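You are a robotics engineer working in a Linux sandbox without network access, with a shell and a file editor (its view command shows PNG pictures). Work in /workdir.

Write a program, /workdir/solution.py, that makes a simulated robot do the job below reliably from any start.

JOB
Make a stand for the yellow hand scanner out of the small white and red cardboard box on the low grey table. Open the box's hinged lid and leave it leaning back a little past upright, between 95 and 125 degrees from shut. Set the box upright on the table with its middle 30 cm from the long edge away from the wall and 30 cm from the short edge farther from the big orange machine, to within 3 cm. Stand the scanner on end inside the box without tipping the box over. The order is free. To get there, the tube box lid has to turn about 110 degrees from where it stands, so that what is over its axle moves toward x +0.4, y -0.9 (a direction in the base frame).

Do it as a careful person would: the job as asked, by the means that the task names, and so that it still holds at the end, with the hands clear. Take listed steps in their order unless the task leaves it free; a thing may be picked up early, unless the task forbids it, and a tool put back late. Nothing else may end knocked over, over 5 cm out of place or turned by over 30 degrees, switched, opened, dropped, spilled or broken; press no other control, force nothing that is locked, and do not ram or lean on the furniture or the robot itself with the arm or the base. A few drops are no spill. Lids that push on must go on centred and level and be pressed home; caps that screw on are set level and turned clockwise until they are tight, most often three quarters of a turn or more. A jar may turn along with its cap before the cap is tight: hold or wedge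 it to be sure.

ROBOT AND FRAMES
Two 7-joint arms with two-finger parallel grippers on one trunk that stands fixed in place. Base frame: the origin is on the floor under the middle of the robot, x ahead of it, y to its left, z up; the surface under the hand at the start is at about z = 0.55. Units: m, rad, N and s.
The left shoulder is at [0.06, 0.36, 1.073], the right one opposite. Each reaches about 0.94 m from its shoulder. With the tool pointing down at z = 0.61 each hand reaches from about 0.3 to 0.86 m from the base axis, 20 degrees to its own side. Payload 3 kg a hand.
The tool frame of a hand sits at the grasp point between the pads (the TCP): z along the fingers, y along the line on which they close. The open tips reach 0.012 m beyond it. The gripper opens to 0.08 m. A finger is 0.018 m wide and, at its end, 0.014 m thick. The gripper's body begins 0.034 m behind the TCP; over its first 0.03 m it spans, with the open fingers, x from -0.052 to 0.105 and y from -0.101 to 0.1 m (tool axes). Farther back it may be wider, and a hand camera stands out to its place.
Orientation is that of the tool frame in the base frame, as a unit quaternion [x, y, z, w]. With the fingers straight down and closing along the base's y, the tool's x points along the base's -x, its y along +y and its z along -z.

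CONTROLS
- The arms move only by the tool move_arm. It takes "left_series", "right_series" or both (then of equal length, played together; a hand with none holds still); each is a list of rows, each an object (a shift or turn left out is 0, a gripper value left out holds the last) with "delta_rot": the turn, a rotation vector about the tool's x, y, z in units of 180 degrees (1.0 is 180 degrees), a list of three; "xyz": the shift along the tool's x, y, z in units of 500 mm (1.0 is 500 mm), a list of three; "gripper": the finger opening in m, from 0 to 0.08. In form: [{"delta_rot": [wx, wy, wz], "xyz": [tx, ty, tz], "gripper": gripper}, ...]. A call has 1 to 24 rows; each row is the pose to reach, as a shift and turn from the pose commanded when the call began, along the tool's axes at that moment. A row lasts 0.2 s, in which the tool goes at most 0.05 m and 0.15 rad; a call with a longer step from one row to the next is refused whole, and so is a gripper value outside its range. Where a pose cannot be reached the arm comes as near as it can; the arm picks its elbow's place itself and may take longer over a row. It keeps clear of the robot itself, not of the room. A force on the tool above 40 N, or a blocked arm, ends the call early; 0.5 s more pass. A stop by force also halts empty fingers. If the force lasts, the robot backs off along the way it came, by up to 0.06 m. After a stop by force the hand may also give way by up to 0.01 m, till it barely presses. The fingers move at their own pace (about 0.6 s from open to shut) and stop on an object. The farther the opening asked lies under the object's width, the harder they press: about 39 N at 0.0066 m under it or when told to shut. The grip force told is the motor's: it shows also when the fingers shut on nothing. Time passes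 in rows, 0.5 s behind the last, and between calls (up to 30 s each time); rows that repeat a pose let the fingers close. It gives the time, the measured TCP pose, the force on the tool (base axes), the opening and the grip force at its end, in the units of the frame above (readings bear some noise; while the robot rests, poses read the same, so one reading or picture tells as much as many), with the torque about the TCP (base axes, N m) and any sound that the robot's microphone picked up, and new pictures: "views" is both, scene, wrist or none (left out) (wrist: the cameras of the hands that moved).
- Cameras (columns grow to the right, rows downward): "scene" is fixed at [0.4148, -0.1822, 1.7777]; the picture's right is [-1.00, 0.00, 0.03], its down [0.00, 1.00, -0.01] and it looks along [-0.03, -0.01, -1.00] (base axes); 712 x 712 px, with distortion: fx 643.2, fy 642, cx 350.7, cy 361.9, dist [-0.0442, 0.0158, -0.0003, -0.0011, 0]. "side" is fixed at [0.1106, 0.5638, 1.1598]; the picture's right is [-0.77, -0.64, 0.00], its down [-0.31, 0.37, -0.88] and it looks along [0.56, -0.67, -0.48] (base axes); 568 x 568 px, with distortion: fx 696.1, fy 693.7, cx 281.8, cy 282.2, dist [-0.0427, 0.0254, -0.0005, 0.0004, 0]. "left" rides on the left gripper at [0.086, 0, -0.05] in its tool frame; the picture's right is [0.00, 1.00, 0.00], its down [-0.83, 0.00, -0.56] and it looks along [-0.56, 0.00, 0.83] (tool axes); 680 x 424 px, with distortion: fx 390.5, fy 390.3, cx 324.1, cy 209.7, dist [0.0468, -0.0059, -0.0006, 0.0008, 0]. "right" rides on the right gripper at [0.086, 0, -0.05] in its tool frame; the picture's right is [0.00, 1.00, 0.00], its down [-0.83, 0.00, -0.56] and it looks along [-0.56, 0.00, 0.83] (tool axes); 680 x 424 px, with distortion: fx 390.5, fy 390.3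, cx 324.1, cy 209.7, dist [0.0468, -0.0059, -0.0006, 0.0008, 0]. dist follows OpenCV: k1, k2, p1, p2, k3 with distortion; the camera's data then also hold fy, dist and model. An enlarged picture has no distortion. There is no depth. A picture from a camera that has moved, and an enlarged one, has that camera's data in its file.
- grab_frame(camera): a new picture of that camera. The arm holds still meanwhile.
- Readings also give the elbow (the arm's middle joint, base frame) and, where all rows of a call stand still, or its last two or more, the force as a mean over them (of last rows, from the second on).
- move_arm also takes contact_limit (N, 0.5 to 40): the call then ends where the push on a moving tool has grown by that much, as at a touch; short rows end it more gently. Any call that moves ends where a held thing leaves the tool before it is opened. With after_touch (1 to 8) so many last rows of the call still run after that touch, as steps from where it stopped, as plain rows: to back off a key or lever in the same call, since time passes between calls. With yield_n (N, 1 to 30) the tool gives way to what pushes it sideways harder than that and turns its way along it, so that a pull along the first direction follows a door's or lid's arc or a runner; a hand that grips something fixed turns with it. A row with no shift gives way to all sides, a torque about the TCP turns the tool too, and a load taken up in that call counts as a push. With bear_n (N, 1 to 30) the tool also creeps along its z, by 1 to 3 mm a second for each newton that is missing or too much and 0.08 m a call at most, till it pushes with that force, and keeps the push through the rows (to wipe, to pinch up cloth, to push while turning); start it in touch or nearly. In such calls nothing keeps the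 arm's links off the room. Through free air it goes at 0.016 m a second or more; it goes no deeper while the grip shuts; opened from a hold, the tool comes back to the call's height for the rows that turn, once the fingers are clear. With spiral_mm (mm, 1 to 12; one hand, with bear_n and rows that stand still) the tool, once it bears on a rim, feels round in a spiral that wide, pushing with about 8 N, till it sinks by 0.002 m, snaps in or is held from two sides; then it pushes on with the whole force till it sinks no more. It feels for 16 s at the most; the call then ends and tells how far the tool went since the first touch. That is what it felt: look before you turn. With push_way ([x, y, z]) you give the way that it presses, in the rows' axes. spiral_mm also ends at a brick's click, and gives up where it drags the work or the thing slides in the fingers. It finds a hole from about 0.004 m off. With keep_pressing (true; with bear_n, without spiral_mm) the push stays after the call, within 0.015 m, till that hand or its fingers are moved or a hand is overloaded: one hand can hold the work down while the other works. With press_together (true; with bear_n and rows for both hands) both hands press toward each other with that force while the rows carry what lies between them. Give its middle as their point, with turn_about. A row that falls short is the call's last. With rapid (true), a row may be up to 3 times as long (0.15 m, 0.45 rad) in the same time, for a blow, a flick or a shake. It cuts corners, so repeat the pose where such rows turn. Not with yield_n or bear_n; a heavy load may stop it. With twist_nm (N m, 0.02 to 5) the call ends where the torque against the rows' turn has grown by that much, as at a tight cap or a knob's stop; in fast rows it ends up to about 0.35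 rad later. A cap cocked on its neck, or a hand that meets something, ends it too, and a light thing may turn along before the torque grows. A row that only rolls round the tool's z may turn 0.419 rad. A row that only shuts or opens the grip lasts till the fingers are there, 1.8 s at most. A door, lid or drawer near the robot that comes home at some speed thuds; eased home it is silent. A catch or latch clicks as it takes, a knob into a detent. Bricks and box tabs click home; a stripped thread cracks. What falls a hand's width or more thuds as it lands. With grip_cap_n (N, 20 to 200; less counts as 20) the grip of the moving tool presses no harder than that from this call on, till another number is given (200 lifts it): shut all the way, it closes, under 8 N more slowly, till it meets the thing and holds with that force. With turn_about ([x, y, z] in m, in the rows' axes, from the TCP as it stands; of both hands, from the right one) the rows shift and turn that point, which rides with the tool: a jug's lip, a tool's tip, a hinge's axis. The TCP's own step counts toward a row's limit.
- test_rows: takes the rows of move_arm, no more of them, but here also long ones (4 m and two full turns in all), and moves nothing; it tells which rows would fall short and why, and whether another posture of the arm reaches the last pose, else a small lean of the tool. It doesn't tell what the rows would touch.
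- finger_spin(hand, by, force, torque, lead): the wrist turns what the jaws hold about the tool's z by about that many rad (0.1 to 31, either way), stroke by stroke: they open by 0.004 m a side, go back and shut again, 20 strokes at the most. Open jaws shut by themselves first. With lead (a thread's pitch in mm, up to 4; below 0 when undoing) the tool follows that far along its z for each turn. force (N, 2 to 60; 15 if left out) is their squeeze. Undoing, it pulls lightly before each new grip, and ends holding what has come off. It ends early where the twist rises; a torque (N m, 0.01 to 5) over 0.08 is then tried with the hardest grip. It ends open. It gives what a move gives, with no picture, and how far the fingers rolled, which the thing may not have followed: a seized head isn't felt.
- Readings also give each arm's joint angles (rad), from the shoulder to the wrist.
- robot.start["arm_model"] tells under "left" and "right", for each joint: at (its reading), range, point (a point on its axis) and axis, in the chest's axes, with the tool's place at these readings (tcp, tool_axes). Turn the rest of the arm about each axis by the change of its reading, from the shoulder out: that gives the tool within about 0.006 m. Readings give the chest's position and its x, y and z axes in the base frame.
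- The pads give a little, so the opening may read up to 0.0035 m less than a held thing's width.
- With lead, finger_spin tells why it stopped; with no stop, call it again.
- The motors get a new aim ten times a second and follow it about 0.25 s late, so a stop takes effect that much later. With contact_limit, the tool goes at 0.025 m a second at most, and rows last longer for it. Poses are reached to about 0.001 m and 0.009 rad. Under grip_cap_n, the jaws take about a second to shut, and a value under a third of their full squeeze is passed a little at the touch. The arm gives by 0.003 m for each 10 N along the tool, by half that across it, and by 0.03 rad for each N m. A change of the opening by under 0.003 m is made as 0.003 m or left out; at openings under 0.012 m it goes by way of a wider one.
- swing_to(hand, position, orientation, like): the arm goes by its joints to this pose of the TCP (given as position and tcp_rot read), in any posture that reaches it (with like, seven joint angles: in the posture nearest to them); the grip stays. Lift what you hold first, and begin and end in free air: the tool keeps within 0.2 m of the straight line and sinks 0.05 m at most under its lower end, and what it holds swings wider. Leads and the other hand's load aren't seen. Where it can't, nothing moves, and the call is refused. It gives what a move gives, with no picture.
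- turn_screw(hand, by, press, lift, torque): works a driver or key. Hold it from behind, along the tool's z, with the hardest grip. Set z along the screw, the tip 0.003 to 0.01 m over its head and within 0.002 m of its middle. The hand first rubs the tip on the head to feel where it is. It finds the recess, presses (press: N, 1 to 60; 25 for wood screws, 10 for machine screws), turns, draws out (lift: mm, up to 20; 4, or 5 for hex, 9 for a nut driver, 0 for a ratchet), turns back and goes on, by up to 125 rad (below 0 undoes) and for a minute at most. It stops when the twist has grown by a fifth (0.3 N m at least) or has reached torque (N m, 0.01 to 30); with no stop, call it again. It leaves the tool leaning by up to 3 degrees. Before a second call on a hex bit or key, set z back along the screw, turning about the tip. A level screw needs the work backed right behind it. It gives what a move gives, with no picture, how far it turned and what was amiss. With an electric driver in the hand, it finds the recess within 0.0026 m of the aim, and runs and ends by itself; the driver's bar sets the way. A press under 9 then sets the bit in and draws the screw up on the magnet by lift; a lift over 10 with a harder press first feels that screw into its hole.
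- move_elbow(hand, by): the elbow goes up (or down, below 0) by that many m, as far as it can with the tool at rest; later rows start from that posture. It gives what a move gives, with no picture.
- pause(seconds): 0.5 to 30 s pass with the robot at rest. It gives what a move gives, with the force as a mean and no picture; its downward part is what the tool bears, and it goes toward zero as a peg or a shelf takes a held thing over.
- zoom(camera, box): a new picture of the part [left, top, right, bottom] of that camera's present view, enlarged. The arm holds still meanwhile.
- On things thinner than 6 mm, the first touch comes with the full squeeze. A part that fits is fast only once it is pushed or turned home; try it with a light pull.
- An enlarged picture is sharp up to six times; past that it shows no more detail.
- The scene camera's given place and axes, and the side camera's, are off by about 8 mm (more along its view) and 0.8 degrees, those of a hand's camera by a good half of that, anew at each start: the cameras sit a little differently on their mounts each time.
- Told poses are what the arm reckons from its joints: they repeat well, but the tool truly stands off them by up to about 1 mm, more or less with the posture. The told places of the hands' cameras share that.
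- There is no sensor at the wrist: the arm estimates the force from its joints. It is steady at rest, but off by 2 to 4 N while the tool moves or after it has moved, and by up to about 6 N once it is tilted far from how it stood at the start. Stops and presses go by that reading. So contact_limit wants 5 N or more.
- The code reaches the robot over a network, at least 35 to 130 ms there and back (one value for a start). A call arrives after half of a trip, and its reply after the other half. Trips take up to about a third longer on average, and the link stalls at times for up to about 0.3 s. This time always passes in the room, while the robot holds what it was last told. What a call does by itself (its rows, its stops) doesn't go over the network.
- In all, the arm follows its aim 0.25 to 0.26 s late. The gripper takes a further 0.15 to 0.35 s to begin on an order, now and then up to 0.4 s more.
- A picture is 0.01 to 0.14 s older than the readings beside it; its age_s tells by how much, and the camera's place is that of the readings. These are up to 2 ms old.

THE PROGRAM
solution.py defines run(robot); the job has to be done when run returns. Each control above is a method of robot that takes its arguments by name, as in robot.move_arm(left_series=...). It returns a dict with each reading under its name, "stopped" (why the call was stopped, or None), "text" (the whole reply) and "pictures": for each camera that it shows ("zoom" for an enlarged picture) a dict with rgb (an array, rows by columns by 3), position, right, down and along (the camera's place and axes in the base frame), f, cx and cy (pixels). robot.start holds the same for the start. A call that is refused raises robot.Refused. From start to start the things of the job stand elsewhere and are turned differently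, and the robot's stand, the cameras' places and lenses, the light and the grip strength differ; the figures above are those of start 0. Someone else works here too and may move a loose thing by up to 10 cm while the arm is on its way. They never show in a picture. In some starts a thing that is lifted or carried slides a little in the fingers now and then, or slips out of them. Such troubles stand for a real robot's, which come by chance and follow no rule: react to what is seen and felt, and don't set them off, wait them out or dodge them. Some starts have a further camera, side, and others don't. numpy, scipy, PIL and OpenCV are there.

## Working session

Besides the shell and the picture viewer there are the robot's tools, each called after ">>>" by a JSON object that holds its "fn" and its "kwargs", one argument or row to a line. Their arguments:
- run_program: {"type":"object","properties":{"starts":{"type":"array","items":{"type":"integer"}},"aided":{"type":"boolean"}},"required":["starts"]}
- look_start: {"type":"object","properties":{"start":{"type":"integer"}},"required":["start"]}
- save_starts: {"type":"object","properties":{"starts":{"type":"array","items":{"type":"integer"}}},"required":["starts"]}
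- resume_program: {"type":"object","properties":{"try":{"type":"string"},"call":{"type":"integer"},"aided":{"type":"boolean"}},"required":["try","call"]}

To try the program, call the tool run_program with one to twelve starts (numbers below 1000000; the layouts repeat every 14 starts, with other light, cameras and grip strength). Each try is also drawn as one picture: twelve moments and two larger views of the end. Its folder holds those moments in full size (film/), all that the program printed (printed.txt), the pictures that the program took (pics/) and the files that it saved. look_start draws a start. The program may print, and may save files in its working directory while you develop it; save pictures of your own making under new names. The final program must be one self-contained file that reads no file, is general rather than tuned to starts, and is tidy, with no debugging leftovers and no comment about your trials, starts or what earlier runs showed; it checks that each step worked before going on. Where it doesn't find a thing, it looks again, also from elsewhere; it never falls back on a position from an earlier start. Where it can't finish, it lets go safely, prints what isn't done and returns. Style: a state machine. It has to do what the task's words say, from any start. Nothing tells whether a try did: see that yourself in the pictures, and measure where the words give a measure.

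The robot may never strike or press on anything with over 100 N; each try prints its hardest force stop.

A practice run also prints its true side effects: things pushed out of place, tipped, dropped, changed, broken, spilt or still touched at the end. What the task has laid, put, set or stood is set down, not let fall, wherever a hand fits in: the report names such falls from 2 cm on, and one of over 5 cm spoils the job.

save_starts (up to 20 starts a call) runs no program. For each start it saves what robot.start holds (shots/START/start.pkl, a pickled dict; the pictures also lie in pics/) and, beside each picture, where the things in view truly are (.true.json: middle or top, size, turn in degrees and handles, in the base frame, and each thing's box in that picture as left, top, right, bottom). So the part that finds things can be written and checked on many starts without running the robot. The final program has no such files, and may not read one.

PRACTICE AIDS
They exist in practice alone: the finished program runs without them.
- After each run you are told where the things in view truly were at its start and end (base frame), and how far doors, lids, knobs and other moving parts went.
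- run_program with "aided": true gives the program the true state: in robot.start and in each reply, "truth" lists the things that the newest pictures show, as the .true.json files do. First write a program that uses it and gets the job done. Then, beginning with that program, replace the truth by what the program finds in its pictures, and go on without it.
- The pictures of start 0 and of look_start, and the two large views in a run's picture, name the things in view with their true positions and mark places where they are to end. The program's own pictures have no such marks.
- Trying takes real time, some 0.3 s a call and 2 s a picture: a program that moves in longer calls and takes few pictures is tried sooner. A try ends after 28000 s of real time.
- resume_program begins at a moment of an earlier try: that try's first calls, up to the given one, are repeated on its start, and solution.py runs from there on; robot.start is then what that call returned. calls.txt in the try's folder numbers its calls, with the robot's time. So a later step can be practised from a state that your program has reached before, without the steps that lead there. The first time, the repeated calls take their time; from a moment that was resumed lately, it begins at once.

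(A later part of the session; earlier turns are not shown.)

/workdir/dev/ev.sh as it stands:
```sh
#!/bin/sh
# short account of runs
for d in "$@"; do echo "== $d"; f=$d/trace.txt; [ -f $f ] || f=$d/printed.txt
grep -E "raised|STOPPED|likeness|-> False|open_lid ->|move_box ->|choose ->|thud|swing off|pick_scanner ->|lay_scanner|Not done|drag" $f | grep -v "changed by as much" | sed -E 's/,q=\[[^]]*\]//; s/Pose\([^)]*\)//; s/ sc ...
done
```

>>> {"fn": "run_program", "kwargs": {
  "starts": [14,15,16,17,18,19,20,21,22,23,24,25],
  "aided": true
}}

```text
start 14: the program ran to its end; ended at 220 s after 133 calls; force stops 0; side effects: none; picture: runs/013_start14/film.png
truly, at the start (base frame, m): tube box lid middle [0.446, -0.139, 0.646], turned to -0.0 degrees (shut 0.0, open 150.0); tube box middle [0.447, -0.14, 0.597], turned -156.0 degrees; low table top [0.6, -0.28, 0.55], turned -180.0 degrees; hand scanner middle [0.526, 0.036, 0.568], turned -79.0 degrees; banded blank bundle middle [0.781, -0.539, 1.03], turned -88.0 degrees; banded blank bundle middle [0.789, -0.537, 0.966], turned -87.0 degrees; banded blank bundle middle [0.785, -0.533, 1.094], turned -87.0 degrees; banded blank bundle middle [0.789, -0.563, 0.902], turned -94.0 degrees; banded blank bundle middle [0.788, -0.557, 0.838], turned -92.0 degrees; scanner button middle [0.527, 0.031, 0.582], slid to -0.0 (shut 0.0, open 0.003); banded blank bundle middle [0.42, -0.505, 0.587], turned -102.0 degrees; banded blank bundle middle [0.78, -0.567, 0.774], turned -90.0 degrees
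truly, at the end (base frame, m): tube box lid middle [0.584, -0.224, 0.697], turned to 110.0 degrees (shut 0.0, open 150.0); tube box middle [0.601, -0.152, 0.597], turned 167.0 degrees; low table top [0.6, -0.28, 0.55], turned -180.0 degrees; hand scanner middle [0.599, -0.15, 0.632], turned 76.0 degrees; tubebox top [0.601, -0.152, 0.553], turned 167.0 degrees; banded blank bundle middle [0.781, -0.539, 1.03], turned -88.0 degrees; banded blank bundle middle [0.789, -0.537, 0.966], turned -87.0 degrees; banded blank bundle middle [0.785, -0.533, 1.094], turned -87.0 degrees; banded blank bundle middle [0.789, -0.563, 0.902], turned -94.0 degrees; banded blank bundle middle [0.42, -0.505, 0.587], turned -102.0 degrees; banded blank bundle middle [0.788, -0.557, 0.838], turned -92.0 degrees; banded blank bundle middle [0.78, -0.567, 0.774], turned -90.0 degrees
truly, parts that move: tube box lid turns from 0 (shut) to 150 (open) degrees: -0 at the start, -0 to 110 on the way, 110 at the end; scanner button slides from 0 (shut) to 3 (open) mm: -0 at the start, -0 to -0 on the way, -0 at the end
Setback in PICK_SCANNER: the scanner has been moved
Done: the scanner stands in the open box, and the box is at its place.

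start 15: the program ran to its end; ended at 171 s after 103 calls; force stops 0; side effects: none; picture: runs/013_start15/film.png
truly, at the start (base frame, m): tube box lid middle [0.492, 0.085, 0.646], turned to -0.0 degrees (shut 0.0, open 150.0); tube box middle [0.492, 0.087, 0.597], turned -10.0 degrees; low table top [0.6, -0.18, 0.55], turned 180.0 degrees; hand scanner middle [0.669, 0.171, 0.568], turned 74.0 degrees; banded blank bundle middle [0.789, -0.438, 0.966], turned -87.0 degrees; banded blank bundle middle [0.781, -0.44, 1.03], turned -88.0 degrees; scanner button middle [0.67, 0.176, 0.582], slid to -0.0 (shut 0.0, open 0.003); banded blank bundle middle [0.788, -0.463, 0.902], turned -94.0 degrees; banded blank bundle middle [0.784, -0.433, 1.094], turned -87.0 degrees; banded blank bundle middle [0.788, -0.458, 0.838], turned -92.0 degrees; banded blank bundle middle [0.78, -0.467, 0.774], turned -90.0 degrees; banded blank bundle middle [0.42, -0.405, 0.587], turned -102.0 degrees
truly, at the end (base frame, m): tube box lid middle [0.571, -0.118, 0.696], turned to 111.2 degrees (shut 0.0, open 150.0); tube box middle [0.605, -0.051, 0.597], turned 153.0 degrees; low table top [0.6, -0.18, 0.55], turned 180.0 degrees; hand scanner middle [0.609, -0.039, 0.632], turned 62.0 degrees; tubebox top [0.605, -0.051, 0.553], turned 153.0 degrees; banded blank bundle middle [0.781, -0.44, 1.03], turned -88.0 degrees; tube filler air valve middle [0.28, -0.865, 0.934], turned to 90.0 degrees (shut 0.0, open 90.0); banded blank bundle middle [0.789, -0.438, 0.966], turned -87.0 degrees; banded blank bundle middle [0.784, -0.433, 1.094], turned -87.0 degrees; banded blank bundle middle [0.788, -0.463, 0.902], turned -94.0 degrees; banded blank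 bundle middle [0.4, -0.825, 0.745], turned -176.0 degrees; banded blank bundle middle [0.788, -0.458, 0.838], turned -92.0 degrees; banded blank bundle middle [0.42, -0.405, 0.587], turned -102.0 degrees; banded blank bundle middle [0.78, -0.467, 0.774], turned -90.0 degrees
truly, parts that move: tube box lid turns from 0 (shut) to 150 (open) degrees: -0 at the start, -0 to 111.2 on the way, 111.2 at the end; scanner button slides from 0 (shut) to 3 (open) mm: -0 at the start, -0 to -0 on the way, -0 at the end; tube filler air valve turns from 0 (shut) to 90 (open) degrees: 90 at the start, 90 to 90 on the way, 90 at the end
Done: the scanner stands in the open box, and the box is at its place.

start 16: the program ran to its end; ended at 179 s after 107 calls; force stops 0; side effects: none; picture: runs/013_start16/film.png
truly, at the start (base frame, m): tube box lid middle [0.505, -0.034, 0.646], turned to -0.0 degrees (shut 0.0, open 150.0); tube box middle [0.504, -0.033, 0.597], turned 55.0 degrees; low table top [0.65, -0.18, 0.55], turned -180.0 degrees; hand scanner middle [0.61, 0.177, 0.568], turned -9.0 degrees; banded blank bundle middle [0.47, -0.405, 0.587], turned -102.0 degrees; scanner button middle [0.615, 0.176, 0.582], slid to -0.0 (shut 0.0, open 0.003); banded blank bundle middle [0.839, -0.437, 0.966], turned -87.0 degrees; banded blank bundle middle [0.831, -0.439, 1.03], turned -88.0 degrees; banded blank bundle middle [0.839, -0.463, 0.902], turned -94.0 degrees; banded blank bundle middle [0.838, -0.457, 0.838], turned -92.0 degrees; banded blank bundle middle [0.83, -0.467, 0.774], turned -90.0 degrees
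truly, at the end (base frame, m): tube box lid middle [0.652, 0.023, 0.696], turned to 110.6 degrees (shut 0.0, open 150.0); tube box middle [0.649, -0.051, 0.597], turned -2.0 degrees; low table top [0.65, -0.18, 0.55], turned -180.0 degrees; hand scanner middle [0.649, -0.055, 0.632], turned -93.0 degrees; tubebox top [0.649, -0.051, 0.553], turned -2.0 degrees; tube filler air valve middle [0.33, -0.865, 0.934], turned to 90.0 degrees (shut 0.0, open 90.0); banded blank bundle middle [0.45, -0.825, 0.745], turned -176.0 degrees; banded blank bundle middle [0.47, -0.405, 0.587], turned -102.0 degrees; banded blank bundle middle [0.831, -0.439, 1.03], turned -88.0 degrees; banded blank bundle middle [0.839, -0.437, 0.966], turned -87.0 degrees
truly, parts that move: tube box lid turns from 0 (shut) to 150 (open) degrees: -0 at the start, -0 to 110.6 on the way, 110.6 at the end; scanner button slides from 0 (shut) to 3 (open) mm: -0 at the start, -0 to -0 on the way, -0 at the end; tube filler air valve turns from 0 (shut) to 90 (open) degrees: 90 at the start, 90 to 90 on the way, 90 at the end
Done: the scanner stands in the open box, and the box is at its place.

start 17: the program ran to its end; ended at 175 s after 100 calls; force stops 0; side effects: none; picture: runs/013_start17/film.png
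truly, at the start (base frame, m): tube box lid middle [0.592, 0.062, 0.646], turned to -0.0 degrees (shut 0.0, open 150.0); tube box middle [0.593, 0.062, 0.597], turned -119.0 degrees; low table top [0.6, -0.23, 0.55], turned 180.0 degrees; hand scanner middle [0.348, -0.114, 0.568], turned 112.0 degrees; banded blank bundle middle [0.789, -0.488, 0.966], turned -87.0 degrees; banded blank bundle middle [0.781, -0.49, 1.03], turned -88.0 degrees; banded blank bundle middle [0.788, -0.513, 0.902], turned -94.0 degrees; banded blank bundle middle [0.788, -0.508, 0.838], turned -92.0 degrees; banded blank bundle middle [0.784, -0.483, 1.094], turned -87.0 degrees; scanner button middle [0.346, -0.109, 0.582], slid to -0.0 (shut 0.0, open 0.003); banded blank bundle middle [0.42, -0.455, 0.587], turned -102.0 degrees; banded blank bundle middle [0.78, -0.517, 0.774], turned -90.0 degrees; banded blank bundle middle [0.79, -0.508, 0.71], turned -90.0 degrees
truly, at the end (base frame, m): tube box lid middle [0.607, -0.027, 0.697], turned to 110.0 degrees (shut 0.0, open 150.0); tube box middle [0.601, -0.101, 0.597], turned -5.0 degrees; low table top [0.6, -0.23, 0.55], turned 180.0 degrees; hand scanner middle [0.6, -0.104, 0.632], turned -93.0 degrees; banded blank bundle middle [0.781, -0.49, 1.03], turned -88.0 degrees; banded blank bundle middle [0.789, -0.488, 0.966], turned -87.0 degrees; banded blank bundle middle [0.784, -0.483, 1.094], turned -87.0 degrees; banded blank bundle middle [0.788, -0.513, 0.902], turned -94.0 degrees; banded blank bundle middle [0.42, -0.455, 0.587], turned -102.0 degrees; banded blank bundle middle [0.788, -0.508, 0.838], turned -92.0 degrees; tube filler air valve middle [0.28, -0.915, 0.934], turned to 90.0 degrees (shut 0.0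, open 90.0); banded blank bundle middle [0.78, -0.517, 0.774], turned -90.0 degrees
truly, parts that move: tube box lid turns from 0 (shut) to 150 (open) degrees: -0 at the start, -0 to 110 on the way, 110 at the end; scanner button slides from 0 (shut) to 3 (open) mm: -0 at the start, -0 to -0 on the way, -0 at the end; tube filler air valve turns from 0 (shut) to 90 (open) degrees: 90 at the start, 90 to 90 on the way, 90 at the end
Done: the scanner stands in the open box, and the box is at its place.

start 18: the program ran to its end; ended at 2316 s after 522 calls; force stops 1, the hardest at 40 N; side effects: none; picture: runs/013_start18/film.png
truly, at the start (base frame, m): tube box lid middle [0.641, -0.252, 0.646], turned to -0.0 degrees (shut 0.0, open 150.0); tube box middle [0.642, -0.253, 0.597], turned -130.0 degrees; low table top [0.55, -0.28, 0.55], turned 180.0 degrees; hand scanner middle [0.378, 0.068, 0.568], turned 47.0 degrees; banded blank bundle middle [0.739, -0.538, 0.966], turned -87.0 degrees; banded blank bundle middle [0.738, -0.563, 0.902], turned -94.0 degrees; banded blank bundle middle [0.738, -0.557, 0.838], turned -92.0 degrees; banded blank bundle middle [0.731, -0.54, 1.03], turned -88.0 degrees; banded blank bundle middle [0.73, -0.567, 0.774], turned -90.0 degrees; banded blank bundle middle [0.734, -0.533, 1.094], turned -87.0 degrees; banded blank bundle middle [0.74, -0.558, 0.71], turned -90.0 degrees; banded blank bundle middle [0.37, -0.505, 0.587], turned -102.0 degrees; banded blank bundle middle [0.729, -0.561, 0.646], turned -93.0 degrees; scanner button middle [0.381, 0.071, 0.582], slid to -0.0 (shut 0.0, open 0.003); banded blank bundle middle [0.734, -0.573, 0.582], turned -88.0 degrees
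truly, at the end (base frame, m): tube box lid middle [0.595, -0.062, 0.672], turned to 149.7 degrees (shut 0.0, open 150.0); tube box middle [0.548, -0.153, 0.597], turned -27.0 degrees; low table top [0.55, -0.28, 0.55], turned 180.0 degrees; hand scanner middle [0.549, -0.14, 0.623], turned 70.0 degrees; banded blank bundle middle [0.731, -0.54, 1.03], turned -88.0 degrees; banded blank bundle middle [0.739, -0.538, 0.966], turned -87.0 degrees; banded blank bundle middle [0.734, -0.533, 1.094], turned -87.0 degrees; banded blank bundle middle [0.738, -0.563, 0.902], turned -94.0 degrees; banded blank bundle middle [0.738, -0.557, 0.838], turned -92.0 degrees; banded blank bundle middle [0.73, -0.567, 0.774], turned -90.0 degrees; banded blank bundle middle [0.37, -0.505, 0.587], turned -102.0 degrees
truly, parts that move: tube box lid turns from 0 (shut) to 150 (open) degrees: -0 at the start, -0 to 149.7 on the way, 149.7 at the end; scanner button slides from 0 (shut) to 3 (open) mm: -0 at the start, -0 to 0.1 on the way, -0 at the end
Setback in STAND_SCANNER: the arm was stopped on its way
Setback in PICK_SCANNER: the fingers met the scanner too soon
Setback in PICK_SCANNER: the fingers met the scanner too soon
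Setback in INSPECT: the box is not where it was
Setback in SURVEY: the table, the box or the scanner does not show
Setback in INSPECT: the box is not where it was
Setback in INSPECT: the box is not where it was
Setback in INSPECT: the box is not where it was
Setback in INSPECT: the box is not where it was
Setback in INSPECT: the box is not where it was
Setback in INSPECT: the box is not where it was
Setback in INSPECT: the box is not where it was
Setback in SURVEY: the table, the box or the scanner does not show
Setback in SURVEY: the table, the box or the scanner does not show
Setback in INSPECT: the box is not where it was
Not done: open the lid to between 95 and 125 degrees.
Not done: set the box at its place.
Not done: stand the scanner in the box.

start 19: the program ran to its end; ended at 179 s after 109 calls; force stops 0; side effects: none; picture: runs/013_start19/film.png
truly, at the start (base frame, m): tube box lid middle [0.578, -0.216, 0.646], turned to -0.0 degrees (shut 0.0, open 150.0); tube box middle [0.579, -0.216, 0.597], turned -75.0 degrees; low table top [0.65, -0.23, 0.55], turned -180.0 degrees; hand scanner middle [0.475, 0.123, 0.568], turned 73.0 degrees; scanner button middle [0.477, 0.128, 0.582], slid to -0.0 (shut 0.0, open 0.003); banded blank bundle middle [0.47, -0.455, 0.587], turned -102.0 degrees; banded blank bundle middle [0.839, -0.487, 0.966], turned -87.0 degrees; banded blank bundle middle [0.831, -0.489, 1.03], turned -88.0 degrees; banded blank bundle middle [0.839, -0.513, 0.902], turned -94.0 degrees; banded blank bundle middle [0.838, -0.507, 0.838], turned -92.0 degrees; banded blank bundle middle [0.835, -0.483, 1.094], turned -87.0 degrees; banded blank bundle middle [0.83, -0.517, 0.774], turned -90.0 degrees
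truly, at the end (base frame, m): tube box lid middle [0.655, -0.033, 0.698], turned to 104.3 degrees (shut 0.0, open 150.0); tube box middle [0.647, -0.101, 0.597], turned -7.0 degrees; low table top [0.65, -0.23, 0.55], turned -180.0 degrees; hand scanner middle [0.645, -0.104, 0.632], turned -95.0 degrees; tubebox top [0.647, -0.101, 0.553], turned -7.0 degrees; banded blank bundle middle [0.47, -0.455, 0.587], turned -102.0 degrees; tube filler air valve middle [0.33, -0.915, 0.934], turned to 90.0 degrees (shut 0.0, open 90.0); banded blank bundle middle [0.831, -0.489, 1.03], turned -88.0 degrees; banded blank bundle middle [0.839, -0.487, 0.966], turned -87.0 degrees; banded blank bundle middle [0.835, -0.483, 1.094], turned -87.0 degrees; banded blank bundle middle [0.839, -0.513, 0.902], turned -94.0 degrees
truly, parts that move: tube box lid turns from 0 (shut) to 150 (open) degrees: -0 at the start, -0 to 104.3 on the way, 104.3 at the end; scanner button slides from 0 (shut) to 3 (open) mm: -0 at the start, -0 to -0 on the way, -0 at the end; tube filler air valve turns from 0 (shut) to 90 (open) degrees: 90 at the start, 90 to 90 on the way, 90 at the end
Done: the scanner stands in the open box, and the box is at its place.

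start 20: the program ran to its end; ended at 359 s after 231 calls; force stops 0; side effects: none; picture: runs/013_start20/film.png
truly, at the start (base frame, m): tube box lid middle [0.609, -0.229, 0.646], turned to -0.0 degrees (shut 0.0, open 150.0); tube box middle [0.609, -0.227, 0.597], turned -16.0 degrees; low table top [0.6, -0.18, 0.55], turned 180.0 degrees; hand scanner middle [0.418, 0.028, 0.568], turned -105.0 degrees; banded blank bundle middle [0.788, -0.463, 0.902], turned -94.0 degrees; banded blank bundle middle [0.789, -0.438, 0.966], turned -87.0 degrees; banded blank bundle middle [0.788, -0.458, 0.838], turned -92.0 degrees; banded blank bundle middle [0.781, -0.44, 1.03], turned -88.0 degrees; banded blank bundle middle [0.78, -0.467, 0.774], turned -90.0 degrees; banded blank bundle middle [0.42, -0.405, 0.587], turned -102.0 degrees; banded blank bundle middle [0.784, -0.433, 1.094], turned -87.0 degrees; banded blank bundle middle [0.79, -0.458, 0.71], turned -90.0 degrees; banded blank bundle middle [0.779, -0.461, 0.646], turned -93.0 degrees; scanner button middle [0.417, 0.023, 0.582], slid to -0.0 (shut 0.0, open 0.003); banded blank bundle middle [0.784, -0.473, 0.582], turned -88.0 degrees
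truly, at the end (base frame, m): tube box lid middle [0.63, 0.012, 0.698], turned to 104.5 degrees (shut 0.0, open 150.0); tube box middle [0.601, -0.051, 0.597], turned -24.0 degrees; low table top [0.6, -0.18, 0.55], turned 180.0 degrees; hand scanner middle [0.602, -0.054, 0.632], turned -22.0 degrees; tubebox top [0.601, -0.051, 0.553], turned -24.0 degrees; banded blank bundle middle [0.781, -0.44, 1.03], turned -88.0 degrees; banded blank bundle middle [0.789, -0.438, 0.966], turned -87.0 degrees; banded blank bundle middle [0.784, -0.433, 1.094], turned -87.0 degrees; banded blank bundle middle [0.788, -0.463, 0.902], turned -94.0 degrees; banded blank bundle middle [0.4, -0.825, 0.745], turned -176.0 degrees; banded blank bundle middle [0.788, -0.458, 0.838], turned -92.0 degrees; banded blank bundle middle [0.42, -0.405, 0.587], turned -102.0 degrees; banded blank bundle middle [0.78, -0.467, 0.774], turned -90.0 degrees
truly, parts that move: tube box lid turns from 0 (shut) to 150 (open) degrees: -0 at the start, -0 to 150 on the way, 104.5 at the end; scanner button slides from 0 (shut) to 3 (open) mm: -0 at the start, -0 to -0 on the way, -0 at the end
Setback in PICK_SCANNER: the scanner has been moved
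Done: the scanner stands in the open box, and the box is at its place.

start 21: the program ran to its end; ended at 206 s after 129 calls; force stops 0; side effects: none; picture: runs/013_start21/film.png
truly, at the start (base frame, m): tube box lid middle [0.387, -0.028, 0.646], turned to -0.0 degrees (shut 0.0, open 150.0); tube box middle [0.387, -0.029, 0.597], turned 178.0 degrees; low table top [0.6, -0.18, 0.55], turned -180.0 degrees; hand scanner middle [0.53, 0.138, 0.568], turned 75.0 degrees; scanner button middle [0.531, 0.143, 0.582], slid to -0.0 (shut 0.0, open 0.003); banded blank bundle middle [0.789, -0.437, 0.966], turned -87.0 degrees; banded blank bundle middle [0.781, -0.439, 1.03], turned -88.0 degrees; banded blank bundle middle [0.789, -0.463, 0.902], turned -94.0 degrees; banded blank bundle middle [0.788, -0.457, 0.838], turned -92.0 degrees; banded blank bundle middle [0.785, -0.433, 1.094], turned -87.0 degrees; banded blank bundle middle [0.78, -0.467, 0.774], turned -90.0 degrees; banded blank bundle middle [0.79, -0.458, 0.71], turned -90.0 degrees; banded blank bundle middle [0.42, -0.405, 0.587], turned -102.0 degrees; banded blank bundle middle [0.779, -0.46, 0.646], turned -93.0 degrees
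truly, at the end (base frame, m): tube box lid middle [0.617, -0.123, 0.697], turned to 109.9 degrees (shut 0.0, open 150.0); tube box middle [0.601, -0.051, 0.597], turned -167.0 degrees; low table top [0.6, -0.18, 0.55], turned -180.0 degrees; hand scanner middle [0.595, -0.033, 0.632], turned 101.0 degrees; tubebox top [0.601, -0.051, 0.553], turned -167.0 degrees; banded blank bundle middle [0.781, -0.439, 1.03], turned -88.0 degrees; banded blank bundle middle [0.789, -0.437, 0.966], turned -87.0 degrees; banded blank bundle middle [0.785, -0.433, 1.094], turned -87.0 degrees; banded blank bundle middle [0.789, -0.463, 0.902], turned -94.0 degrees; banded blank bundle middle [0.4, -0.825, 0.745], turned -176.0 degrees; banded blank bundle middle [0.788, -0.457, 0.838], turned -92.0 degrees; banded blank bundle middle [0.42, -0.405, 0.587], turned -102.0 degrees; banded blank bundle middle [0.78, -0.467, 0.774], turned -90.0 degrees
truly, parts that move: tube box lid turns from 0 (shut) to 150 (open) degrees: -0 at the start, -0 to 109.9 on the way, 109.9 at the end; scanner button slides from 0 (shut) to 3 (open) mm: -0 at the start, -0 to -0 on the way, -0 at the end; tube filler air valve turns from 0 (shut) to 90 (open) degrees: 90 at the start, 90 to 90 on the way, 90 at the end
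Done: the scanner stands in the open box, and the box is at its place.

start 22: the program ran to its end; ended at 254 s after 149 calls; force stops 0; side effects: none; picture: runs/013_start22/film.png
truly, at the start (base frame, m): tube box lid middle [0.368, -0.222, 0.646], turned to -0.0 degrees (shut 0.0, open 150.0); tube box middle [0.367, -0.222, 0.597], turned 101.0 degrees; low table top [0.6, -0.23, 0.55], turned -180.0 degrees; hand scanner middle [0.433, 0.137, 0.568], turned 172.0 degrees; scanner button middle [0.428, 0.138, 0.582], slid to -0.0 (shut 0.0, open 0.003); banded blank bundle middle [0.781, -0.489, 1.03], turned -88.0 degrees; banded blank bundle middle [0.789, -0.487, 0.966], turned -87.0 degrees; banded blank bundle middle [0.785, -0.483, 1.094], turned -87.0 degrees; banded blank bundle middle [0.789, -0.513, 0.902], turned -94.0 degrees; banded blank bundle middle [0.788, -0.507, 0.838], turned -92.0 degrees; banded blank bundle middle [0.42, -0.455, 0.587], turned -102.0 degrees; banded blank bundle middle [0.78, -0.517, 0.774], turned -90.0 degrees
truly, at the end (base frame, m): tube box lid middle [0.559, -0.168, 0.697], turned to 109.1 degrees (shut 0.0, open 150.0); tube box middle [0.596, -0.105, 0.597], turned 149.0 degrees; low table top [0.6, -0.23, 0.55], turned -180.0 degrees; hand scanner middle [0.598, -0.105, 0.632], turned 59.0 degrees; tubebox top [0.596, -0.105, 0.553], turned 149.0 degrees; banded blank bundle middle [0.781, -0.489, 1.03], turned -88.0 degrees; banded blank bundle middle [0.789, -0.487, 0.966], turned -87.0 degrees; banded blank bundle middle [0.785, -0.483, 1.094], turned -87.0 degrees; banded blank bundle middle [0.789, -0.513, 0.902], turned -94.0 degrees; banded blank bundle middle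 [0.42, -0.455, 0.587], turned -102.0 degrees; banded blank bundle middle [0.788, -0.507, 0.838], turned -92.0 degrees; tube filler air valve middle [0.28, -0.915, 0.934], turned to 90.0 degrees (shut 0.0, open 90.0); banded blank bundle middle [0.78, -0.517, 0.774], turned -90.0 degrees
truly, parts that move: tube box lid turns from 0 (shut) to 150 (open) degrees: -0 at the start, -0 to 109.1 on the way, 109.1 at the end; scanner button slides from 0 (shut) to 3 (open) mm: -0 at the start, -0 to -0 on the way, -0 at the end; tube filler air valve turns from 0 (shut) to 90 (open) degrees: 90 at the start, 90 to 90 on the way, 90 at the end
Done: the scanner stands in the open box, and the box is at its place.

start 23: the program ran to its end; ended at 212 s after 128 calls; force stops 0; side effects: none; picture: runs/013_start23/film.png
truly, at the start (base frame, m): tube box lid middle [0.427, -0.171, 0.646], turned to -0.0 degrees (shut 0.0, open 150.0); tube box middle [0.427, -0.169, 0.597], turned -8.0 degrees; low table top [0.6, -0.23, 0.55], turned 180.0 degrees; hand scanner middle [0.362, 0.041, 0.568], turned 7.0 degrees; banded blank bundle middle [0.789, -0.488, 0.966], turned -87.0 degrees; banded blank bundle middle [0.788, -0.513, 0.902], turned -94.0 degrees; banded blank bundle middle [0.781, -0.49, 1.03], turned -88.0 degrees; banded blank bundle middle [0.788, -0.508, 0.838], turned -92.0 degrees; banded blank bundle middle [0.784, -0.483, 1.094], turned -87.0 degrees; banded blank bundle middle [0.78, -0.517, 0.774], turned -90.0 degrees; banded blank bundle middle [0.42, -0.455, 0.587], turned -102.0 degrees; banded blank bundle middle [0.79, -0.508, 0.71], turned -90.0 degrees; scanner button middle [0.367, 0.041, 0.582], slid to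 -0.0 (shut 0.0, open 0.003); banded blank bundle middle [0.779, -0.511, 0.646], turned -93.0 degrees
truly, at the end (base frame, m): tube box lid middle [0.633, -0.034, 0.696], turned to 111.1 degrees (shut 0.0, open 150.0); tube box middle [0.602, -0.102, 0.597], turned -25.0 degrees; low table top [0.6, -0.23, 0.55], turned 180.0 degrees; hand scanner middle [0.593, -0.122, 0.632], turned -116.0 degrees; tubebox top [0.602, -0.102, 0.553], turned -25.0 degrees; banded blank bundle middle [0.781, -0.49, 1.03], turned -88.0 degrees; banded blank bundle middle [0.789, -0.488, 0.966], turned -87.0 degrees; banded blank bundle middle [0.784, -0.483, 1.094], turned -87.0 degrees; banded blank bundle middle [0.788, -0.513, 0.902], turned -94.0 degrees; banded blank bundle middle [0.42, -0.455, 0.587], turned -102.0 degrees; banded blank bundle middle [0.788, -0.508, 0.838], turned -92.0 degrees; tube filler air valve middle [0.28, -0.915, 0.934], turned to 90.0 degrees (shut 0.0, open 90.0); banded blank bundle middle [0.78, -0.517, 0.774], turned -90.0 degrees
truly, parts that move: tube box lid turns from 0 (shut) to 150 (open) degrees: -0 at the start, -0 to 111.1 on the way, 111.1 at the end; scanner button slides from 0 (shut) to 3 (open) mm: -0 at the start, -0 to -0 on the way, -0 at the end; tube filler air valve turns from 0 (shut) to 90 (open) degrees: 90 at the start, 90 to 90 on the way, 90 at the end
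Setback in OPEN_LID: the box has been moved
Done: the scanner stands in the open box, and the box is at its place.

start 24: the program ran to its end; ended at 168 s after 98 calls; force stops 0; side effects: none; picture: runs/013_start24/film.png
truly, at the start (base frame, m): tube box lid middle [0.678, -0.038, 0.646], turned to -0.0 degrees (shut 0.0, open 150.0); tube box middle [0.678, -0.039, 0.597], turned -176.0 degrees; low table top [0.6, -0.28, 0.55], turned 180.0 degrees; hand scanner middle [0.446, 0.013, 0.568], turned -141.0 degrees; banded blank bundle middle [0.789, -0.538, 0.966], turned -87.0 degrees; banded blank bundle middle [0.781, -0.54, 1.03], turned -88.0 degrees; banded blank bundle middle [0.788, -0.563, 0.902], turned -94.0 degrees; banded blank bundle middle [0.784, -0.533, 1.094], turned -87.0 degrees; banded blank bundle middle [0.788, -0.558, 0.838], turned -92.0 degrees; scanner button middle [0.442, 0.01, 0.582], slid to -0.0 (shut 0.0, open 0.003); banded blank bundle middle [0.42, -0.505, 0.587], turned -102.0 degrees; banded blank bundle middle [0.78, -0.567, 0.774], turned -90.0 degrees
truly, at the end (base frame, m): tube box lid middle [0.583, -0.222, 0.696], turned to 111.1 degrees (shut 0.0, open 150.0); tube box middle [0.601, -0.149, 0.597], turned 167.0 degrees; low table top [0.6, -0.28, 0.55], turned 180.0 degrees; hand scanner middle [0.601, -0.148, 0.632], turned 77.0 degrees; tubebox top [0.601, -0.149, 0.553], turned 167.0 degrees; banded blank bundle middle [0.781, -0.54, 1.03], turned -88.0 degrees; banded blank bundle middle [0.789, -0.538, 0.966], turned -87.0 degrees; banded blank bundle middle [0.784, -0.533, 1.094], turned -87.0 degrees; banded blank bundle middle [0.788, -0.563, 0.902], turned -94.0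 degrees; banded blank bundle middle [0.42, -0.505, 0.587], turned -102.0 degrees; banded blank bundle middle [0.788, -0.558, 0.838], turned -92.0 degrees; banded blank bundle middle [0.78, -0.567, 0.774], turned -90.0 degrees
truly, parts that move: tube box lid turns from 0 (shut) to 150 (open) degrees: -0 at the start, -0 to 111.1 on the way, 111.1 at the end; scanner button slides from 0 (shut) to 3 (open) mm: -0 at the start, -0 to -0 on the way, -0 at the end
Done: the scanner stands in the open box, and the box is at its place.

start 25: the program ran to its end; ended at 200 s after 121 calls; force stops 0; side effects: none; picture: runs/013_start25/film.png
truly, at the start (base frame, m): tube box lid middle [0.408, -0.039, 0.646], turned to -0.0 degrees (shut 0.0, open 150.0); tube box middle [0.407, -0.04, 0.597], turned 137.0 degrees; low table top [0.6, -0.23, 0.55], turned 180.0 degrees; hand scanner middle [0.669, 0.11, 0.568], turned 116.0 degrees; banded blank bundle middle [0.789, -0.488, 0.966], turned -87.0 degrees; banded blank bundle middle [0.781, -0.49, 1.03], turned -88.0 degrees; scanner button middle [0.667, 0.114, 0.582], slid to -0.0 (shut 0.0, open 0.003); banded blank bundle middle [0.788, -0.513, 0.902], turned -94.0 degrees; banded blank bundle middle [0.788, -0.508, 0.838], turned -92.0 degrees; banded blank bundle middle [0.78, -0.517, 0.774], turned -90.0 degrees; banded blank bundle middle [0.42, -0.455, 0.587], turned -102.0 degrees; banded blank bundle middle [0.79, -0.508, 0.71], turned -90.0 degrees
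truly, at the end (base frame, m): tube box lid middle [0.592, -0.172, 0.697], turned to 110.3 degrees (shut 0.0, open 150.0); tube box middle [0.605, -0.099, 0.597], turned 170.0 degrees; low table top [0.6, -0.23, 0.55], turned 180.0 degrees; hand scanner middle [0.607, -0.079, 0.632], turned 77.0 degrees; tubebox top [0.605, -0.099, 0.553], turned 170.0 degrees; banded blank bundle middle [0.781, -0.49, 1.03], turned -88.0 degrees; banded blank bundle middle [0.789, -0.488, 0.966], turned -87.0 degrees; banded blank bundle middle [0.788, -0.513, 0.902], turned -94.0 degrees; banded blank bundle middle [0.42, -0.455, 0.587], turned -102.0 degrees; banded blank bundle middle [0.788, -0.508, 0.838], turned -92.0 degrees; tube filler air valve middle [0.28, -0.915, 0.934], turned to 90.0 degrees (shut 0.0, open 90.0); banded blank bundle middle [0.78, -0.517, 0.774], turned -90.0 degrees
truly, parts that move: tube box lid turns from 0 (shut) to 150 (open) degrees: -0 at the start, -0 to 110.3 on the way, 110.3 at the end; scanner button slides from 0 (shut) to 3 (open) mm: -0 at the start, -0 to -0 on the way, -0 at the end; tube filler air valve turns from 0 (shut) to 90 (open) degrees: 90 at the start, 90 to 90 on the way, 90 at the end
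Setback in OPEN_LID: the box has been moved
Done: the scanner stands in the open box, and the box is at its place.
```

```bash
cd /workdir; dev/ev.sh runs/013_start18 runs/013_start20 | cut -c1-220 | head -90; echo; awk '/choose -> State.PICK/{on=1} on' runs/013_start18/trace.txt | head -50 | cut -c1-330
```

```text
== runs/013_start18
[3] choose -> INSPECT Plan(0.61,right,['0.698', 'False']) (2.7s)
[22] choose -> OPEN_LID Plan(0.28,right,['0.698', 'False']) (0.4s)
L0.933 L0.895 [33] open_lid -> INSPECT  (15.2s)
[42] choose -> MOVE_BOX Plan(1.72,right,['[ 0.5493 -0.1526  0.55  ]', '1.805', '((0.012, 0.05475), 0)', '0.010']) (30.0s)
L0.974 L0.785 [55] move_box -> INSPECT  (24.6s)
[62] choose -> PICK_SCANNER Plan(1.25,right,['']) (2.3s)
[72] pick_scanner -> STAND_SCANNER  (9.2s)
call 78 swing_to STOPPED stopped (right hand): the held thing left the tool; the commanded pose is now the measured one
call 78 heard: thud
[78] stand_scanner raised the arm was stopped on its way
[90] choose -> PICK_SCANNER Plan(0.87,right,['']) (0.8s)
call 95 move_arm STOPPED stopped in row 6 (right hand): the force on the tool passed its limit at 40 N (the readings are from after the stop); the com
[95] pick_scanner raised the fingers met the scanner too soon
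[103] choose -> PICK_SCANNER Plan(0.87,right,['']) (1.3s)
[108] pick_scanner raised the fingers met the scanner too soon
[116] choose -> PICK_SCANNER Plan(0.87,right,['']) (0.7s)
[124] pick_scanner -> STAND_SCANNER  (11.7s)
L0.972 L0.983 [151] spot_box -> False m=-0.01 Box(0.5490,-0.1515,f=-116.7,lid=106.5) TRUE box [0.548, -0.153, 0.597] f=-117 tilt 0 lid 149.7
[154] spot_box -> False m=0.75 Box(0.5477,-0.1546,f=-117.6,lid=153.0) TRUE box [0.548, -0.153, 0.597] f=-117 tilt 0 lid 149.7
[157] spot_box -> False m=0.41 Box(0.5477,-0.1546,f=-117.6,lid=153.0) TRUE box [0.548, -0.153, 0.597] f=-117 tilt 0 lid 149.7
[160] spot_box -> False m=0.60 Box(0.5477,-0.1546,f=-117.6,lid=153.0) TRUE box [0.548, -0.153, 0.597] f=-117 tilt 0 lid 149.7
[163] spot_box -> False m=0.40 Box(0.5477,-0.1546,f=-117.6,lid=153.0) TRUE box [0.548, -0.153, 0.597] f=-117 tilt 0 lid 149.7
[170] spot_box -> False m=0.46 Box(0.5477,-0.1546,f=-117.6,lid=153.0) TRUE box [0.548, -0.153, 0.597] f=-117 tilt 0 lid 149.7
[179] spot_box -> False m=-0.00 Box(0.5477,-0.1546,f=-117.6,lid=153.0) TRUE box [0.548, -0.153, 0.597] f=-117 tilt 0 lid 149.7
[179] inspect raised the box is not where it was
[208] survey raised the table, the box or the scanner does not show
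[227] spot_box -> False m=0.73 Box(0.5422,-0.1575,f=-117.8,lid=153.7) TRUE box [0.548, -0.153, 0.597] f=-117 tilt 0 lid 149.7
[230] spot_box -> False m=0.31 Box(0.5422,-0.1575,f=-117.8,lid=153.7) TRUE box [0.548, -0.153, 0.597] f=-117 tilt 0 lid 149.7
[233] spot_box -> False m=0.56 Box(0.5422,-0.1575,f=-117.8,lid=153.7) TRUE box [0.548, -0.153, 0.597] f=-117 tilt 0 lid 149.7
[236] spot_box -> False m=0.70 Box(0.5410,-0.1515,f=-114.7,lid=148.1) TRUE box [0.548, -0.153, 0.597] f=-117 tilt 0 lid 149.7
[241] spot_box -> False m=0.01 Box(0.5410,-0.1515,f=-114.7,lid=148.1) TRUE box [0.548, -0.153, 0.597] f=-117 tilt 0 lid 149.7
[241] calibrate raised the box is not where it was
[241] inspect raised the box is not where it was
[259] spot_box -> False m=0.73 Box(0.5421,-0.1577,f=-117.6,lid=153.4) TRUE box [0.548, -0.153, 0.597] f=-117 tilt 0 lid 149.7
[262] spot_box -> False m=0.27 Box(0.5421,-0.1577,f=-117.6,lid=153.4) TRUE box [0.548, -0.153, 0.597] f=-117 tilt 0 lid 149.7
[265] spot_box -> False m=0.55 Box(0.5421,-0.1577,f=-117.6,lid=153.4) TRUE box [0.548, -0.153, 0.597] f=-117 tilt 0 lid 149.7
[268] spot_box -> False m=0.70 Box(0.5416,-0.1511,f=-114.7,lid=148.0) TRUE box [0.548, -0.153, 0.597] f=-117 tilt 0 lid 149.7
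[273] spot_box -> False m=0.00 Box(0.5416,-0.1511,f=-114.7,lid=148.0) TRUE box [0.548, -0.153, 0.597] f=-117 tilt 0 lid 149.7
[273] calibrate raised the box is not where it was
[273] inspect raised the box is not where it was
[291] spot_box -> False m=0.73 Box(0.5421,-0.1577,f=-117.4,lid=153.3) TRUE box [0.548, -0.153, 0.597] f=-117 tilt 0 lid 149.7
[294] spot_box -> False m=0.27 Box(0.5421,-0.1577,f=-117.4,lid=153.3) TRUE box [0.548, -0.153, 0.597] f=-117 tilt 0 lid 149.7
[297] spot_box -> False m=0.58 Box(0.5421,-0.1577,f=-117.4,lid=153.3) TRUE box [0.548, -0.153, 0.597] f=-117 tilt 0 lid 149.7
[300] spot_box -> False m=0.68 Box(0.5416,-0.1514,f=-114.7,lid=148.0) TRUE box [0.548, -0.153, 0.597] f=-117 tilt 0 lid 149.7
[305] spot_box -> False m=0.01 Box(0.5416,-0.1514,f=-114.7,lid=148.0) TRUE box [0.548, -0.153, 0.597] f=-117 tilt 0 lid 149.7
[305] calibrate raised the box is not where it was
[305] inspect raised the box is not where it was
[323] spot_box -> False m=0.73 Box(0.5426,-0.1579,f=-117.3,lid=153.2) TRUE box [0.548, -0.153, 0.597] f=-117 tilt 0 lid 149.7
[326] spot_box -> False m=0.31 Box(0.5426,-0.1579,f=-117.3,lid=153.2) TRUE box [0.548, -0.153, 0.597] f=-117 tilt 0 lid 149.7
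[329] spot_box -> False m=0.59 Box(0.5426,-0.1579,f=-117.3,lid=153.2) TRUE box [0.548, -0.153, 0.597] f=-117 tilt 0 lid 149.7
[332] spot_box -> False m=0.69 Box(0.5416,-0.1510,f=-114.5,lid=147.9) TRUE box [0.548, -0.153, 0.597] f=-117 tilt 0 lid 149.7
[337] spot_box -> False m=0.00 Box(0.5416,-0.1510,f=-114.5,lid=147.9) TRUE box [0.548, -0.153, 0.597] f=-117 tilt 0 lid 149.7
[337] calibrate raised the box is not where it was
[337] inspect raised the box is not where it was
[355] spot_box -> False m=0.73 Box(0.5423,-0.1577,f=-117.4,lid=153.1) TRUE box [0.548, -0.153, 0.597] f=-117 tilt 0 lid 149.7
[358] spot_box -> False m=0.25 Box(0.5423,-0.1577,f=-117.4,lid=153.1) TRUE box [0.548, -0.153, 0.597] f=-117 tilt 0 lid 149.7
[361] spot_box -> False m=0.58 Box(0.5423,-0.1577,f=-117.4,lid=153.1) TRUE box [0.548, -0.153, 0.597] f=-117 tilt 0 lid 149.7
[364] spot_box -> False m=0.69 Box(0.5416,-0.1515,f=-114.5,lid=148.0) TRUE box [0.548, -0.153, 0.597] f=-117 tilt 0 lid 149.7
[369] spot_box -> False m=-0.01 Box(0.5416,-0.1515,f=-114.5,lid=148.0) TRUE box [0.548, -0.153, 0.597] f=-117 tilt 0 lid 149.7
[369] calibrate raised the box is not where it was
[369] inspect raised the box is not where it was
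[387] spot_box -> False m=0.73 Box(0.5426,-0.1578,f=-117.3,lid=153.2) TRUE box [0.548, -0.153, 0.597] f=-117 tilt 0 lid 149.7
[390] spot_box -> False m=0.29 Box(0.5426,-0.1578,f=-117.3,lid=153.2) TRUE box [0.548, -0.153, 0.597] f=-117 tilt 0 lid 149.7
[393] spot_box -> False m=0.58 Box(0.5426,-0.1578,f=-117.3,lid=153.2) TRUE box [0.548, -0.153, 0.597] f=-117 tilt 0 lid 149.7
[396] spot_box -> False m=0.68 Box(0.5415,-0.1513,f=-114.5,lid=147.9) TRUE box [0.548, -0.153, 0.597] f=-117 tilt 0 lid 149.7
[401] spot_box -> False m=0.01 Box(0.5415,-0.1513,f=-114.5,lid=147.9) TRUE box [0.548, -0.153, 0.597] f=-117 tilt 0 lid 149.7
[401] calibrate raised the box is not where it was
[401] inspect raised the box is not where it was
[419] spot_box -> False m=0.73 Box(0.5423,-0.1576,f=-117.7,lid=153.7) TRUE box [0.548, -0.153, 0.597] f=-117 tilt 0 lid 149.7
[422] spot_box -> False m=0.33 Box(0.5423,-0.1576,f=-117.7,lid=153.7) TRUE box [0.548, -0.153, 0.597] f=-117 tilt 0 lid 149.7
[425] spot_box -> False m=0.59 Box(0.5423,-0.1576,f=-117.7,lid=153.7) TRUE box [0.548, -0.153, 0.597] f=-117 tilt 0 lid 149.7
[428] spot_box -> False m=0.69 Box(0.5415,-0.1512,f=-114.5,lid=147.9) TRUE box [0.548, -0.153, 0.597] f=-117 tilt 0 lid 149.7
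[433] spot_box -> False m=0.02 Box(0.5415,-0.1512,f=-114.5,lid=147.9) TRUE box [0.548, -0.153, 0.597] f=-117 tilt 0 lid 149.7
[433] calibrate raised the box is not where it was
[433] inspect raised the box is not where it was
[460] survey raised the table, the box or the scanner does not show
[487] survey raised the table, the box or the scanner does not show
[505] spot_box -> False m=0.73 Box(0.5427,-0.1576,f=-117.4,lid=153.5) TRUE box [0.548, -0.153, 0.597] f=-117 tilt 0 lid 149.7
[508] spot_box -> False m=0.29 Box(0.5427,-0.1576,f=-117.4,lid=153.5) TRUE box [0.548, -0.153, 0.597] f=-117 tilt 0 lid 149.7
[511] spot_box -> False m=0.56 Box(0.5427,-0.1576,f=-117.4,lid=153.5) TRUE box [0.548, -0.153, 0.597] f=-117 tilt 0 lid 149.7
[514] spot_box -> False m=0.69 Box(0.5411,-0.1511,f=-114.5,lid=147.9) TRUE box [0.548, -0.153, 0.597] f=-117 tilt 0 lid 149.7
[519] spot_box -> False m=0.01 Box(0.5411,-0.1511,f=-114.5,lid=147.9) TRUE box [0.548, -0.153, 0.597] f=-117 tilt 0 lid 149.7
[519] calibrate raised the box is not where it was
[519] inspect raised the box is not where it was
Not done: open the lid to between 95 and 125 degrees.
Not done: set the box at its place.
Not done: stand the scanner in the box.
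== runs/013_start20
[3] choose -> INSPECT Plan(0.98,right,['[ 0.6473 -0.0845  0.55  ]', '5.236', '0.000']) (1.8s)

  [62 t=117.0] choose -> State.PICK_SCANNER Plan(1.25,right,q=[ 0.23  0.44  0.53  2.42 -1.9   0.18 -1.4 ],['Pose([-0.055  0.    -0.001],x=[0.927 0.    0.375],z=[ 0.37  0.   -0.93])']) (2.3s)
       best_scanner 1 views, 1 guesses: 0.978 Pose([0.3785 0.0677 0.568 ],x=[0.69  0.724 0.   ],z=[0. 0. 1.])
       best_scanner 1 views, 4 guesses: 0.979 Pose([0.3787 0.0681 0.6069],x=[ 0.694  0.72  -0.001],z=[0. 0. 1.])
       find_held_scanner 0.98 dp [-0.2  0.5 -0.5] pitch 0.0 true dp [-0.7  0.9  0.6] nominal tilt 0
  [72 t=134.3] check_grasp -> 0.000 grasp p=[-0.055  0.    -0.001] tilt=22.0 w=0.0359 Pose([0.3792 0.0679 0.6074],x=[ 0.694  0.72  -0.001],z=[0. 0. 1.]) TRUE box [0.549, -0.152, 0.597] f=-117 tilt 0 lid 108.9 sc [0.378, 0.068, 0.608] yaw 47.0 tilt 0 (0.7s)
  [72 t=134.3] pick_scanner -> State.STAND_SCANNER  (9.2s)
     call 78 swing_to STOPPED stopped (right hand): the held thing left the tool; the commanded pose is now the measured one
     call 78 heard: thud
  [78] stand_scanner raised the arm was stopped on its way
Setback in STAND_SCANNER: the arm was stopped on its way
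  [81 t=149.2] recover -> State.INSPECT  (2.1s)
       best_scanner 1 views, 16 guesses: 0.959 Pose([ 0.3206 -0.3263  0.568 ],x=[-0.618 -0.786 -0.   ],z=[-0.  0. -1.])
  [86 t=156.4] view_scanner -> None Pose([ 0.3206 -0.3263  0.568 ],x=[-0.618 -0.786 -0.   ],z=[-0.  0. -1.]) TRUE box [0.549, -0.152, 0.597] f=-117 tilt 0 lid 108.9 sc [0.354, -0.285, 0.567] yaw 53.0 tilt 178 (6.3s)
  [89 t=159.4] spot_box -> True m=0.96 Box(0.5489,-0.1516,f=-116.7,lid=106.4) TRUE box [0.549, -0.152, 0.597] f=-117 tilt 0 lid 108.9 sc [0.354, -0.285, 0.567] yaw 53.0 tilt 178 (0.2s)
  [90 t=159.4] inspect -> State.CHOOSE  (10.2s)
  [90 t=159.4] choose -> State.PICK_SCANNER Plan(0.87,right,q=[ 0.37  0.21  0.03  2.62 -0.36  0.84 -0.19],['Pose([-0.055 -0.    -0.005],x=[ 0.848 -0.    -0.53 ],z=[0.53 0.   0.85])']) (0.8s)
       best_scanner 1 views, 1 guesses: 0.936 Pose([ 0.3241 -0.3237  0.568 ],x=[-0.608 -0.794 -0.   ],z=[-0.  0. -1.])
     call 95 move_arm STOPPED stopped in row 6 (right hand): the force on the tool passed its limit at 40 N (the readings are from after the stop); the commanded pose is now the measured one
  [95] pick_scanner raised the fingers met the scanner too soon
Setback in PICK_SCANNER: the fingers met the scanner too soon
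  [96 t=171.7] recover -> State.INSPECT  (2.4s)
       best_scanner 1 views, 16 guesses: 0.978 Pose([ 0.323  -0.3245  0.568 ],x=[-0.614 -0.789 -0.   ],z=[-0.  0. -1.])
  [99 t=174.0] view_scanner -> None Pose([ 0.323  -0.3245  0.568 ],x=[-0.614 -0.789 -0.   ],z=[-0.  0. -1.]) TRUE box [0.549, -0.152, 0.597] f=-117 tilt 0 lid 108.9 sc [0.353, -0.286, 0.567] yaw 53.0 tilt 178 (3.2s)
  [102 t=176.7] spot_box -> True m=0.96 Box(0.5491,-0.1510,f=-116.6,lid=106.4) TRUE box [0.549, -0.152, 0.597] f=-117 tilt 0 lid 108.9 sc [0.353, -0.286, 0.567] yaw 53.0 tilt 178 (0.2s)
  [103 t=176.7] inspect -> State.CHOOSE  (6.8s)
  [103 t=176.7] choose -> State.PICK_SCANNER Plan(0.87,right,q=[ 0.37  0.21  0.03  2.62 -0.36  0.84 -0.2 ],['Pose([-0.055 -0.    -0.005],x=[ 0.848 -0.    -0.53 ],z=[0.53 0.   0.85])']) (1.3s)
       best_scanner 1 views, 1 guesses: 0.943 Pose([ 0.3235 -0.3239  0.568 ],x=[-0.611 -0.792 -0.   ],z=[-0.  0. -1.])
     call 108 move_arm STOPPED stopped in row 6 (right hand): the force on the tool changed by as much as was asked; the commanded pose now lies on the row's line, as far along as the tool got
  [108] pick_scanner raised the fingers met the scanner too soon
Setback in PICK_SCANNER: the fingers met the scanner too soon
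  [109 t=189.3] recover -> State.INSPECT  (2.2s)
       best_scanner 1 views, 16 guesses: 0.972 Pose([ 0.3221 -0.3251  0.568 ],x=[-0.617 -0.787  0.   ],z=[-0.  0. -1.])
  [112 t=191.6] view_scanner -> None Pose([ 0.3221 -0.3251  0.568 ],x=[-0.617 -0.787  0.   ],z=[-0.  0. -1.]) TRUE box [0.549, -0.152, 0.597] f=-117 tilt 0 lid 108.9 sc [0.352, -0.286, 0.567] yaw 52.0 tilt 178 (2.8s)
  [115 t=194.3] spot_box -> True m=0.96 Box(0.5490,-0.1515,f=-116.7,lid=106.5) TRUE box [0.549, -0.152, 0.597] f=-117 tilt 0 lid 108.9 sc [0.352, -0.286, 0.567] yaw 52.0 tilt 178 (0.2s)
  [116 t=194.3] inspect -> State.CHOOSE  (6.7s)
  [116 t=194.3] choose -> State.PICK_SCANNER Plan(0.87,right,q=[ 0.37  0.21  0.03  2.62 -0.36  0.84 -0.19],['Pose([-0.055 -0.    -0.005],x=[ 0.848 -0.    -0.53 ],z=[0.53 0.   0.85])']) (0.7s)
       best_scanner 1 views, 1 guesses: 0.943 Pose([ 0.3224 -0.3243  0.568 ],x=[-0.615 -0.789  0.   ],z=[-0.  0. -1.])
       best_scanner 1 views, 4 guesses: 0.989 Pose([ 0.3193 -0.3274  0.6052],x=[-0.618 -0.786  0.016],z=[-0.01 -0.01 -1.  ])
       find_held_scanner 0.99 dp [2.9 0.3 2.6] pitch 0.0 true dp [-48.4   0.4   1. ] nominal tilt 179
  [124 t=206.8] check_grasp -> 0.000 grasp p=[-0.055 -0.    -0.005] tilt=32.0 w=0.0359 Pose([ 0.3213 -0.3253  0.6078],x=[-0.618 -0.786  0.016],z=[-0.01 -0.01 -1.  ]) TRUE box [0.549, -0.152, 0.597] f=-117 tilt 0 lid 108.9 sc [0.351, -0.287, 0.606] yaw 52.0 tilt 178 (0.8s)
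  [124 t=206.8] pick_scanner -> State.STAND_SCANNER  (11.7s)
       likeness 0.972
       best_scanner 1 views, 4 guesses: 0.963 Pose([ 0.5198 -0.2102  0.7488],x=[ 0.004 -0.001 -1.   ],z=[0.45 0.89 0.  ])
       find_held_scanner 0.96 dp [-1.   0.6  1.6] pitch 0.0 true dp [-48.2   0.3   1.9] nominal tilt 90
  [130 t=214.5] check_grasp -> 0.000 grasp p=[-0.055 -0.    -0.005] tilt=32.0 w=0.0359 Pose([ 0.5196 -0.2119  0.7478],x=[ 0.004 -0.001 -1.   ],z=[0.45 0.89 0.  ]) TRUE box [0.549, -0.152, 0.597] f=-117 tilt 0 lid 108.9 sc [0.52, -0.21, 0.796] yaw 81.0 tilt 91 (0.9s)
       likeness 0.983
       best_scanner 1 views, 4 guesses: 0.965 Pose([ 0.5518 -0.1459  0.7456],x=[ 0.003 -0.002 -1.   ],z=[ 0.45  0.89 -0.  ])
       find_held_scanner 0.97 dp [1.9 0.3 3.5] pitch 0.0 true dp [-48.5   0.3   2.1] nominal tilt 90
  [133 t=216.4] check_grasp -> 0.000 grasp p=[-0.055 -0.    -0.005] tilt=32.0 w=0.0359 Pose([ 0.5505 -0.1492  0.7475],x=[ 0.003 -0.002 -1.   ],z=[ 0.45  0.89 -0.  ]) TRUE box [0.549, -0.152, 0.597] f=-117 tilt 0 lid 108.9 sc [0.551, -0.147, 0.796] yaw 79.0 tilt 91 (0.9s)
  [138 t=229.2] set_down -> None Pose([ 0.5511 -0.1492  0.6205],x=[ 0.002 -0.001 -1.   ],z=[ 0.45  0.89 -0.  ]) (6.8s)
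```

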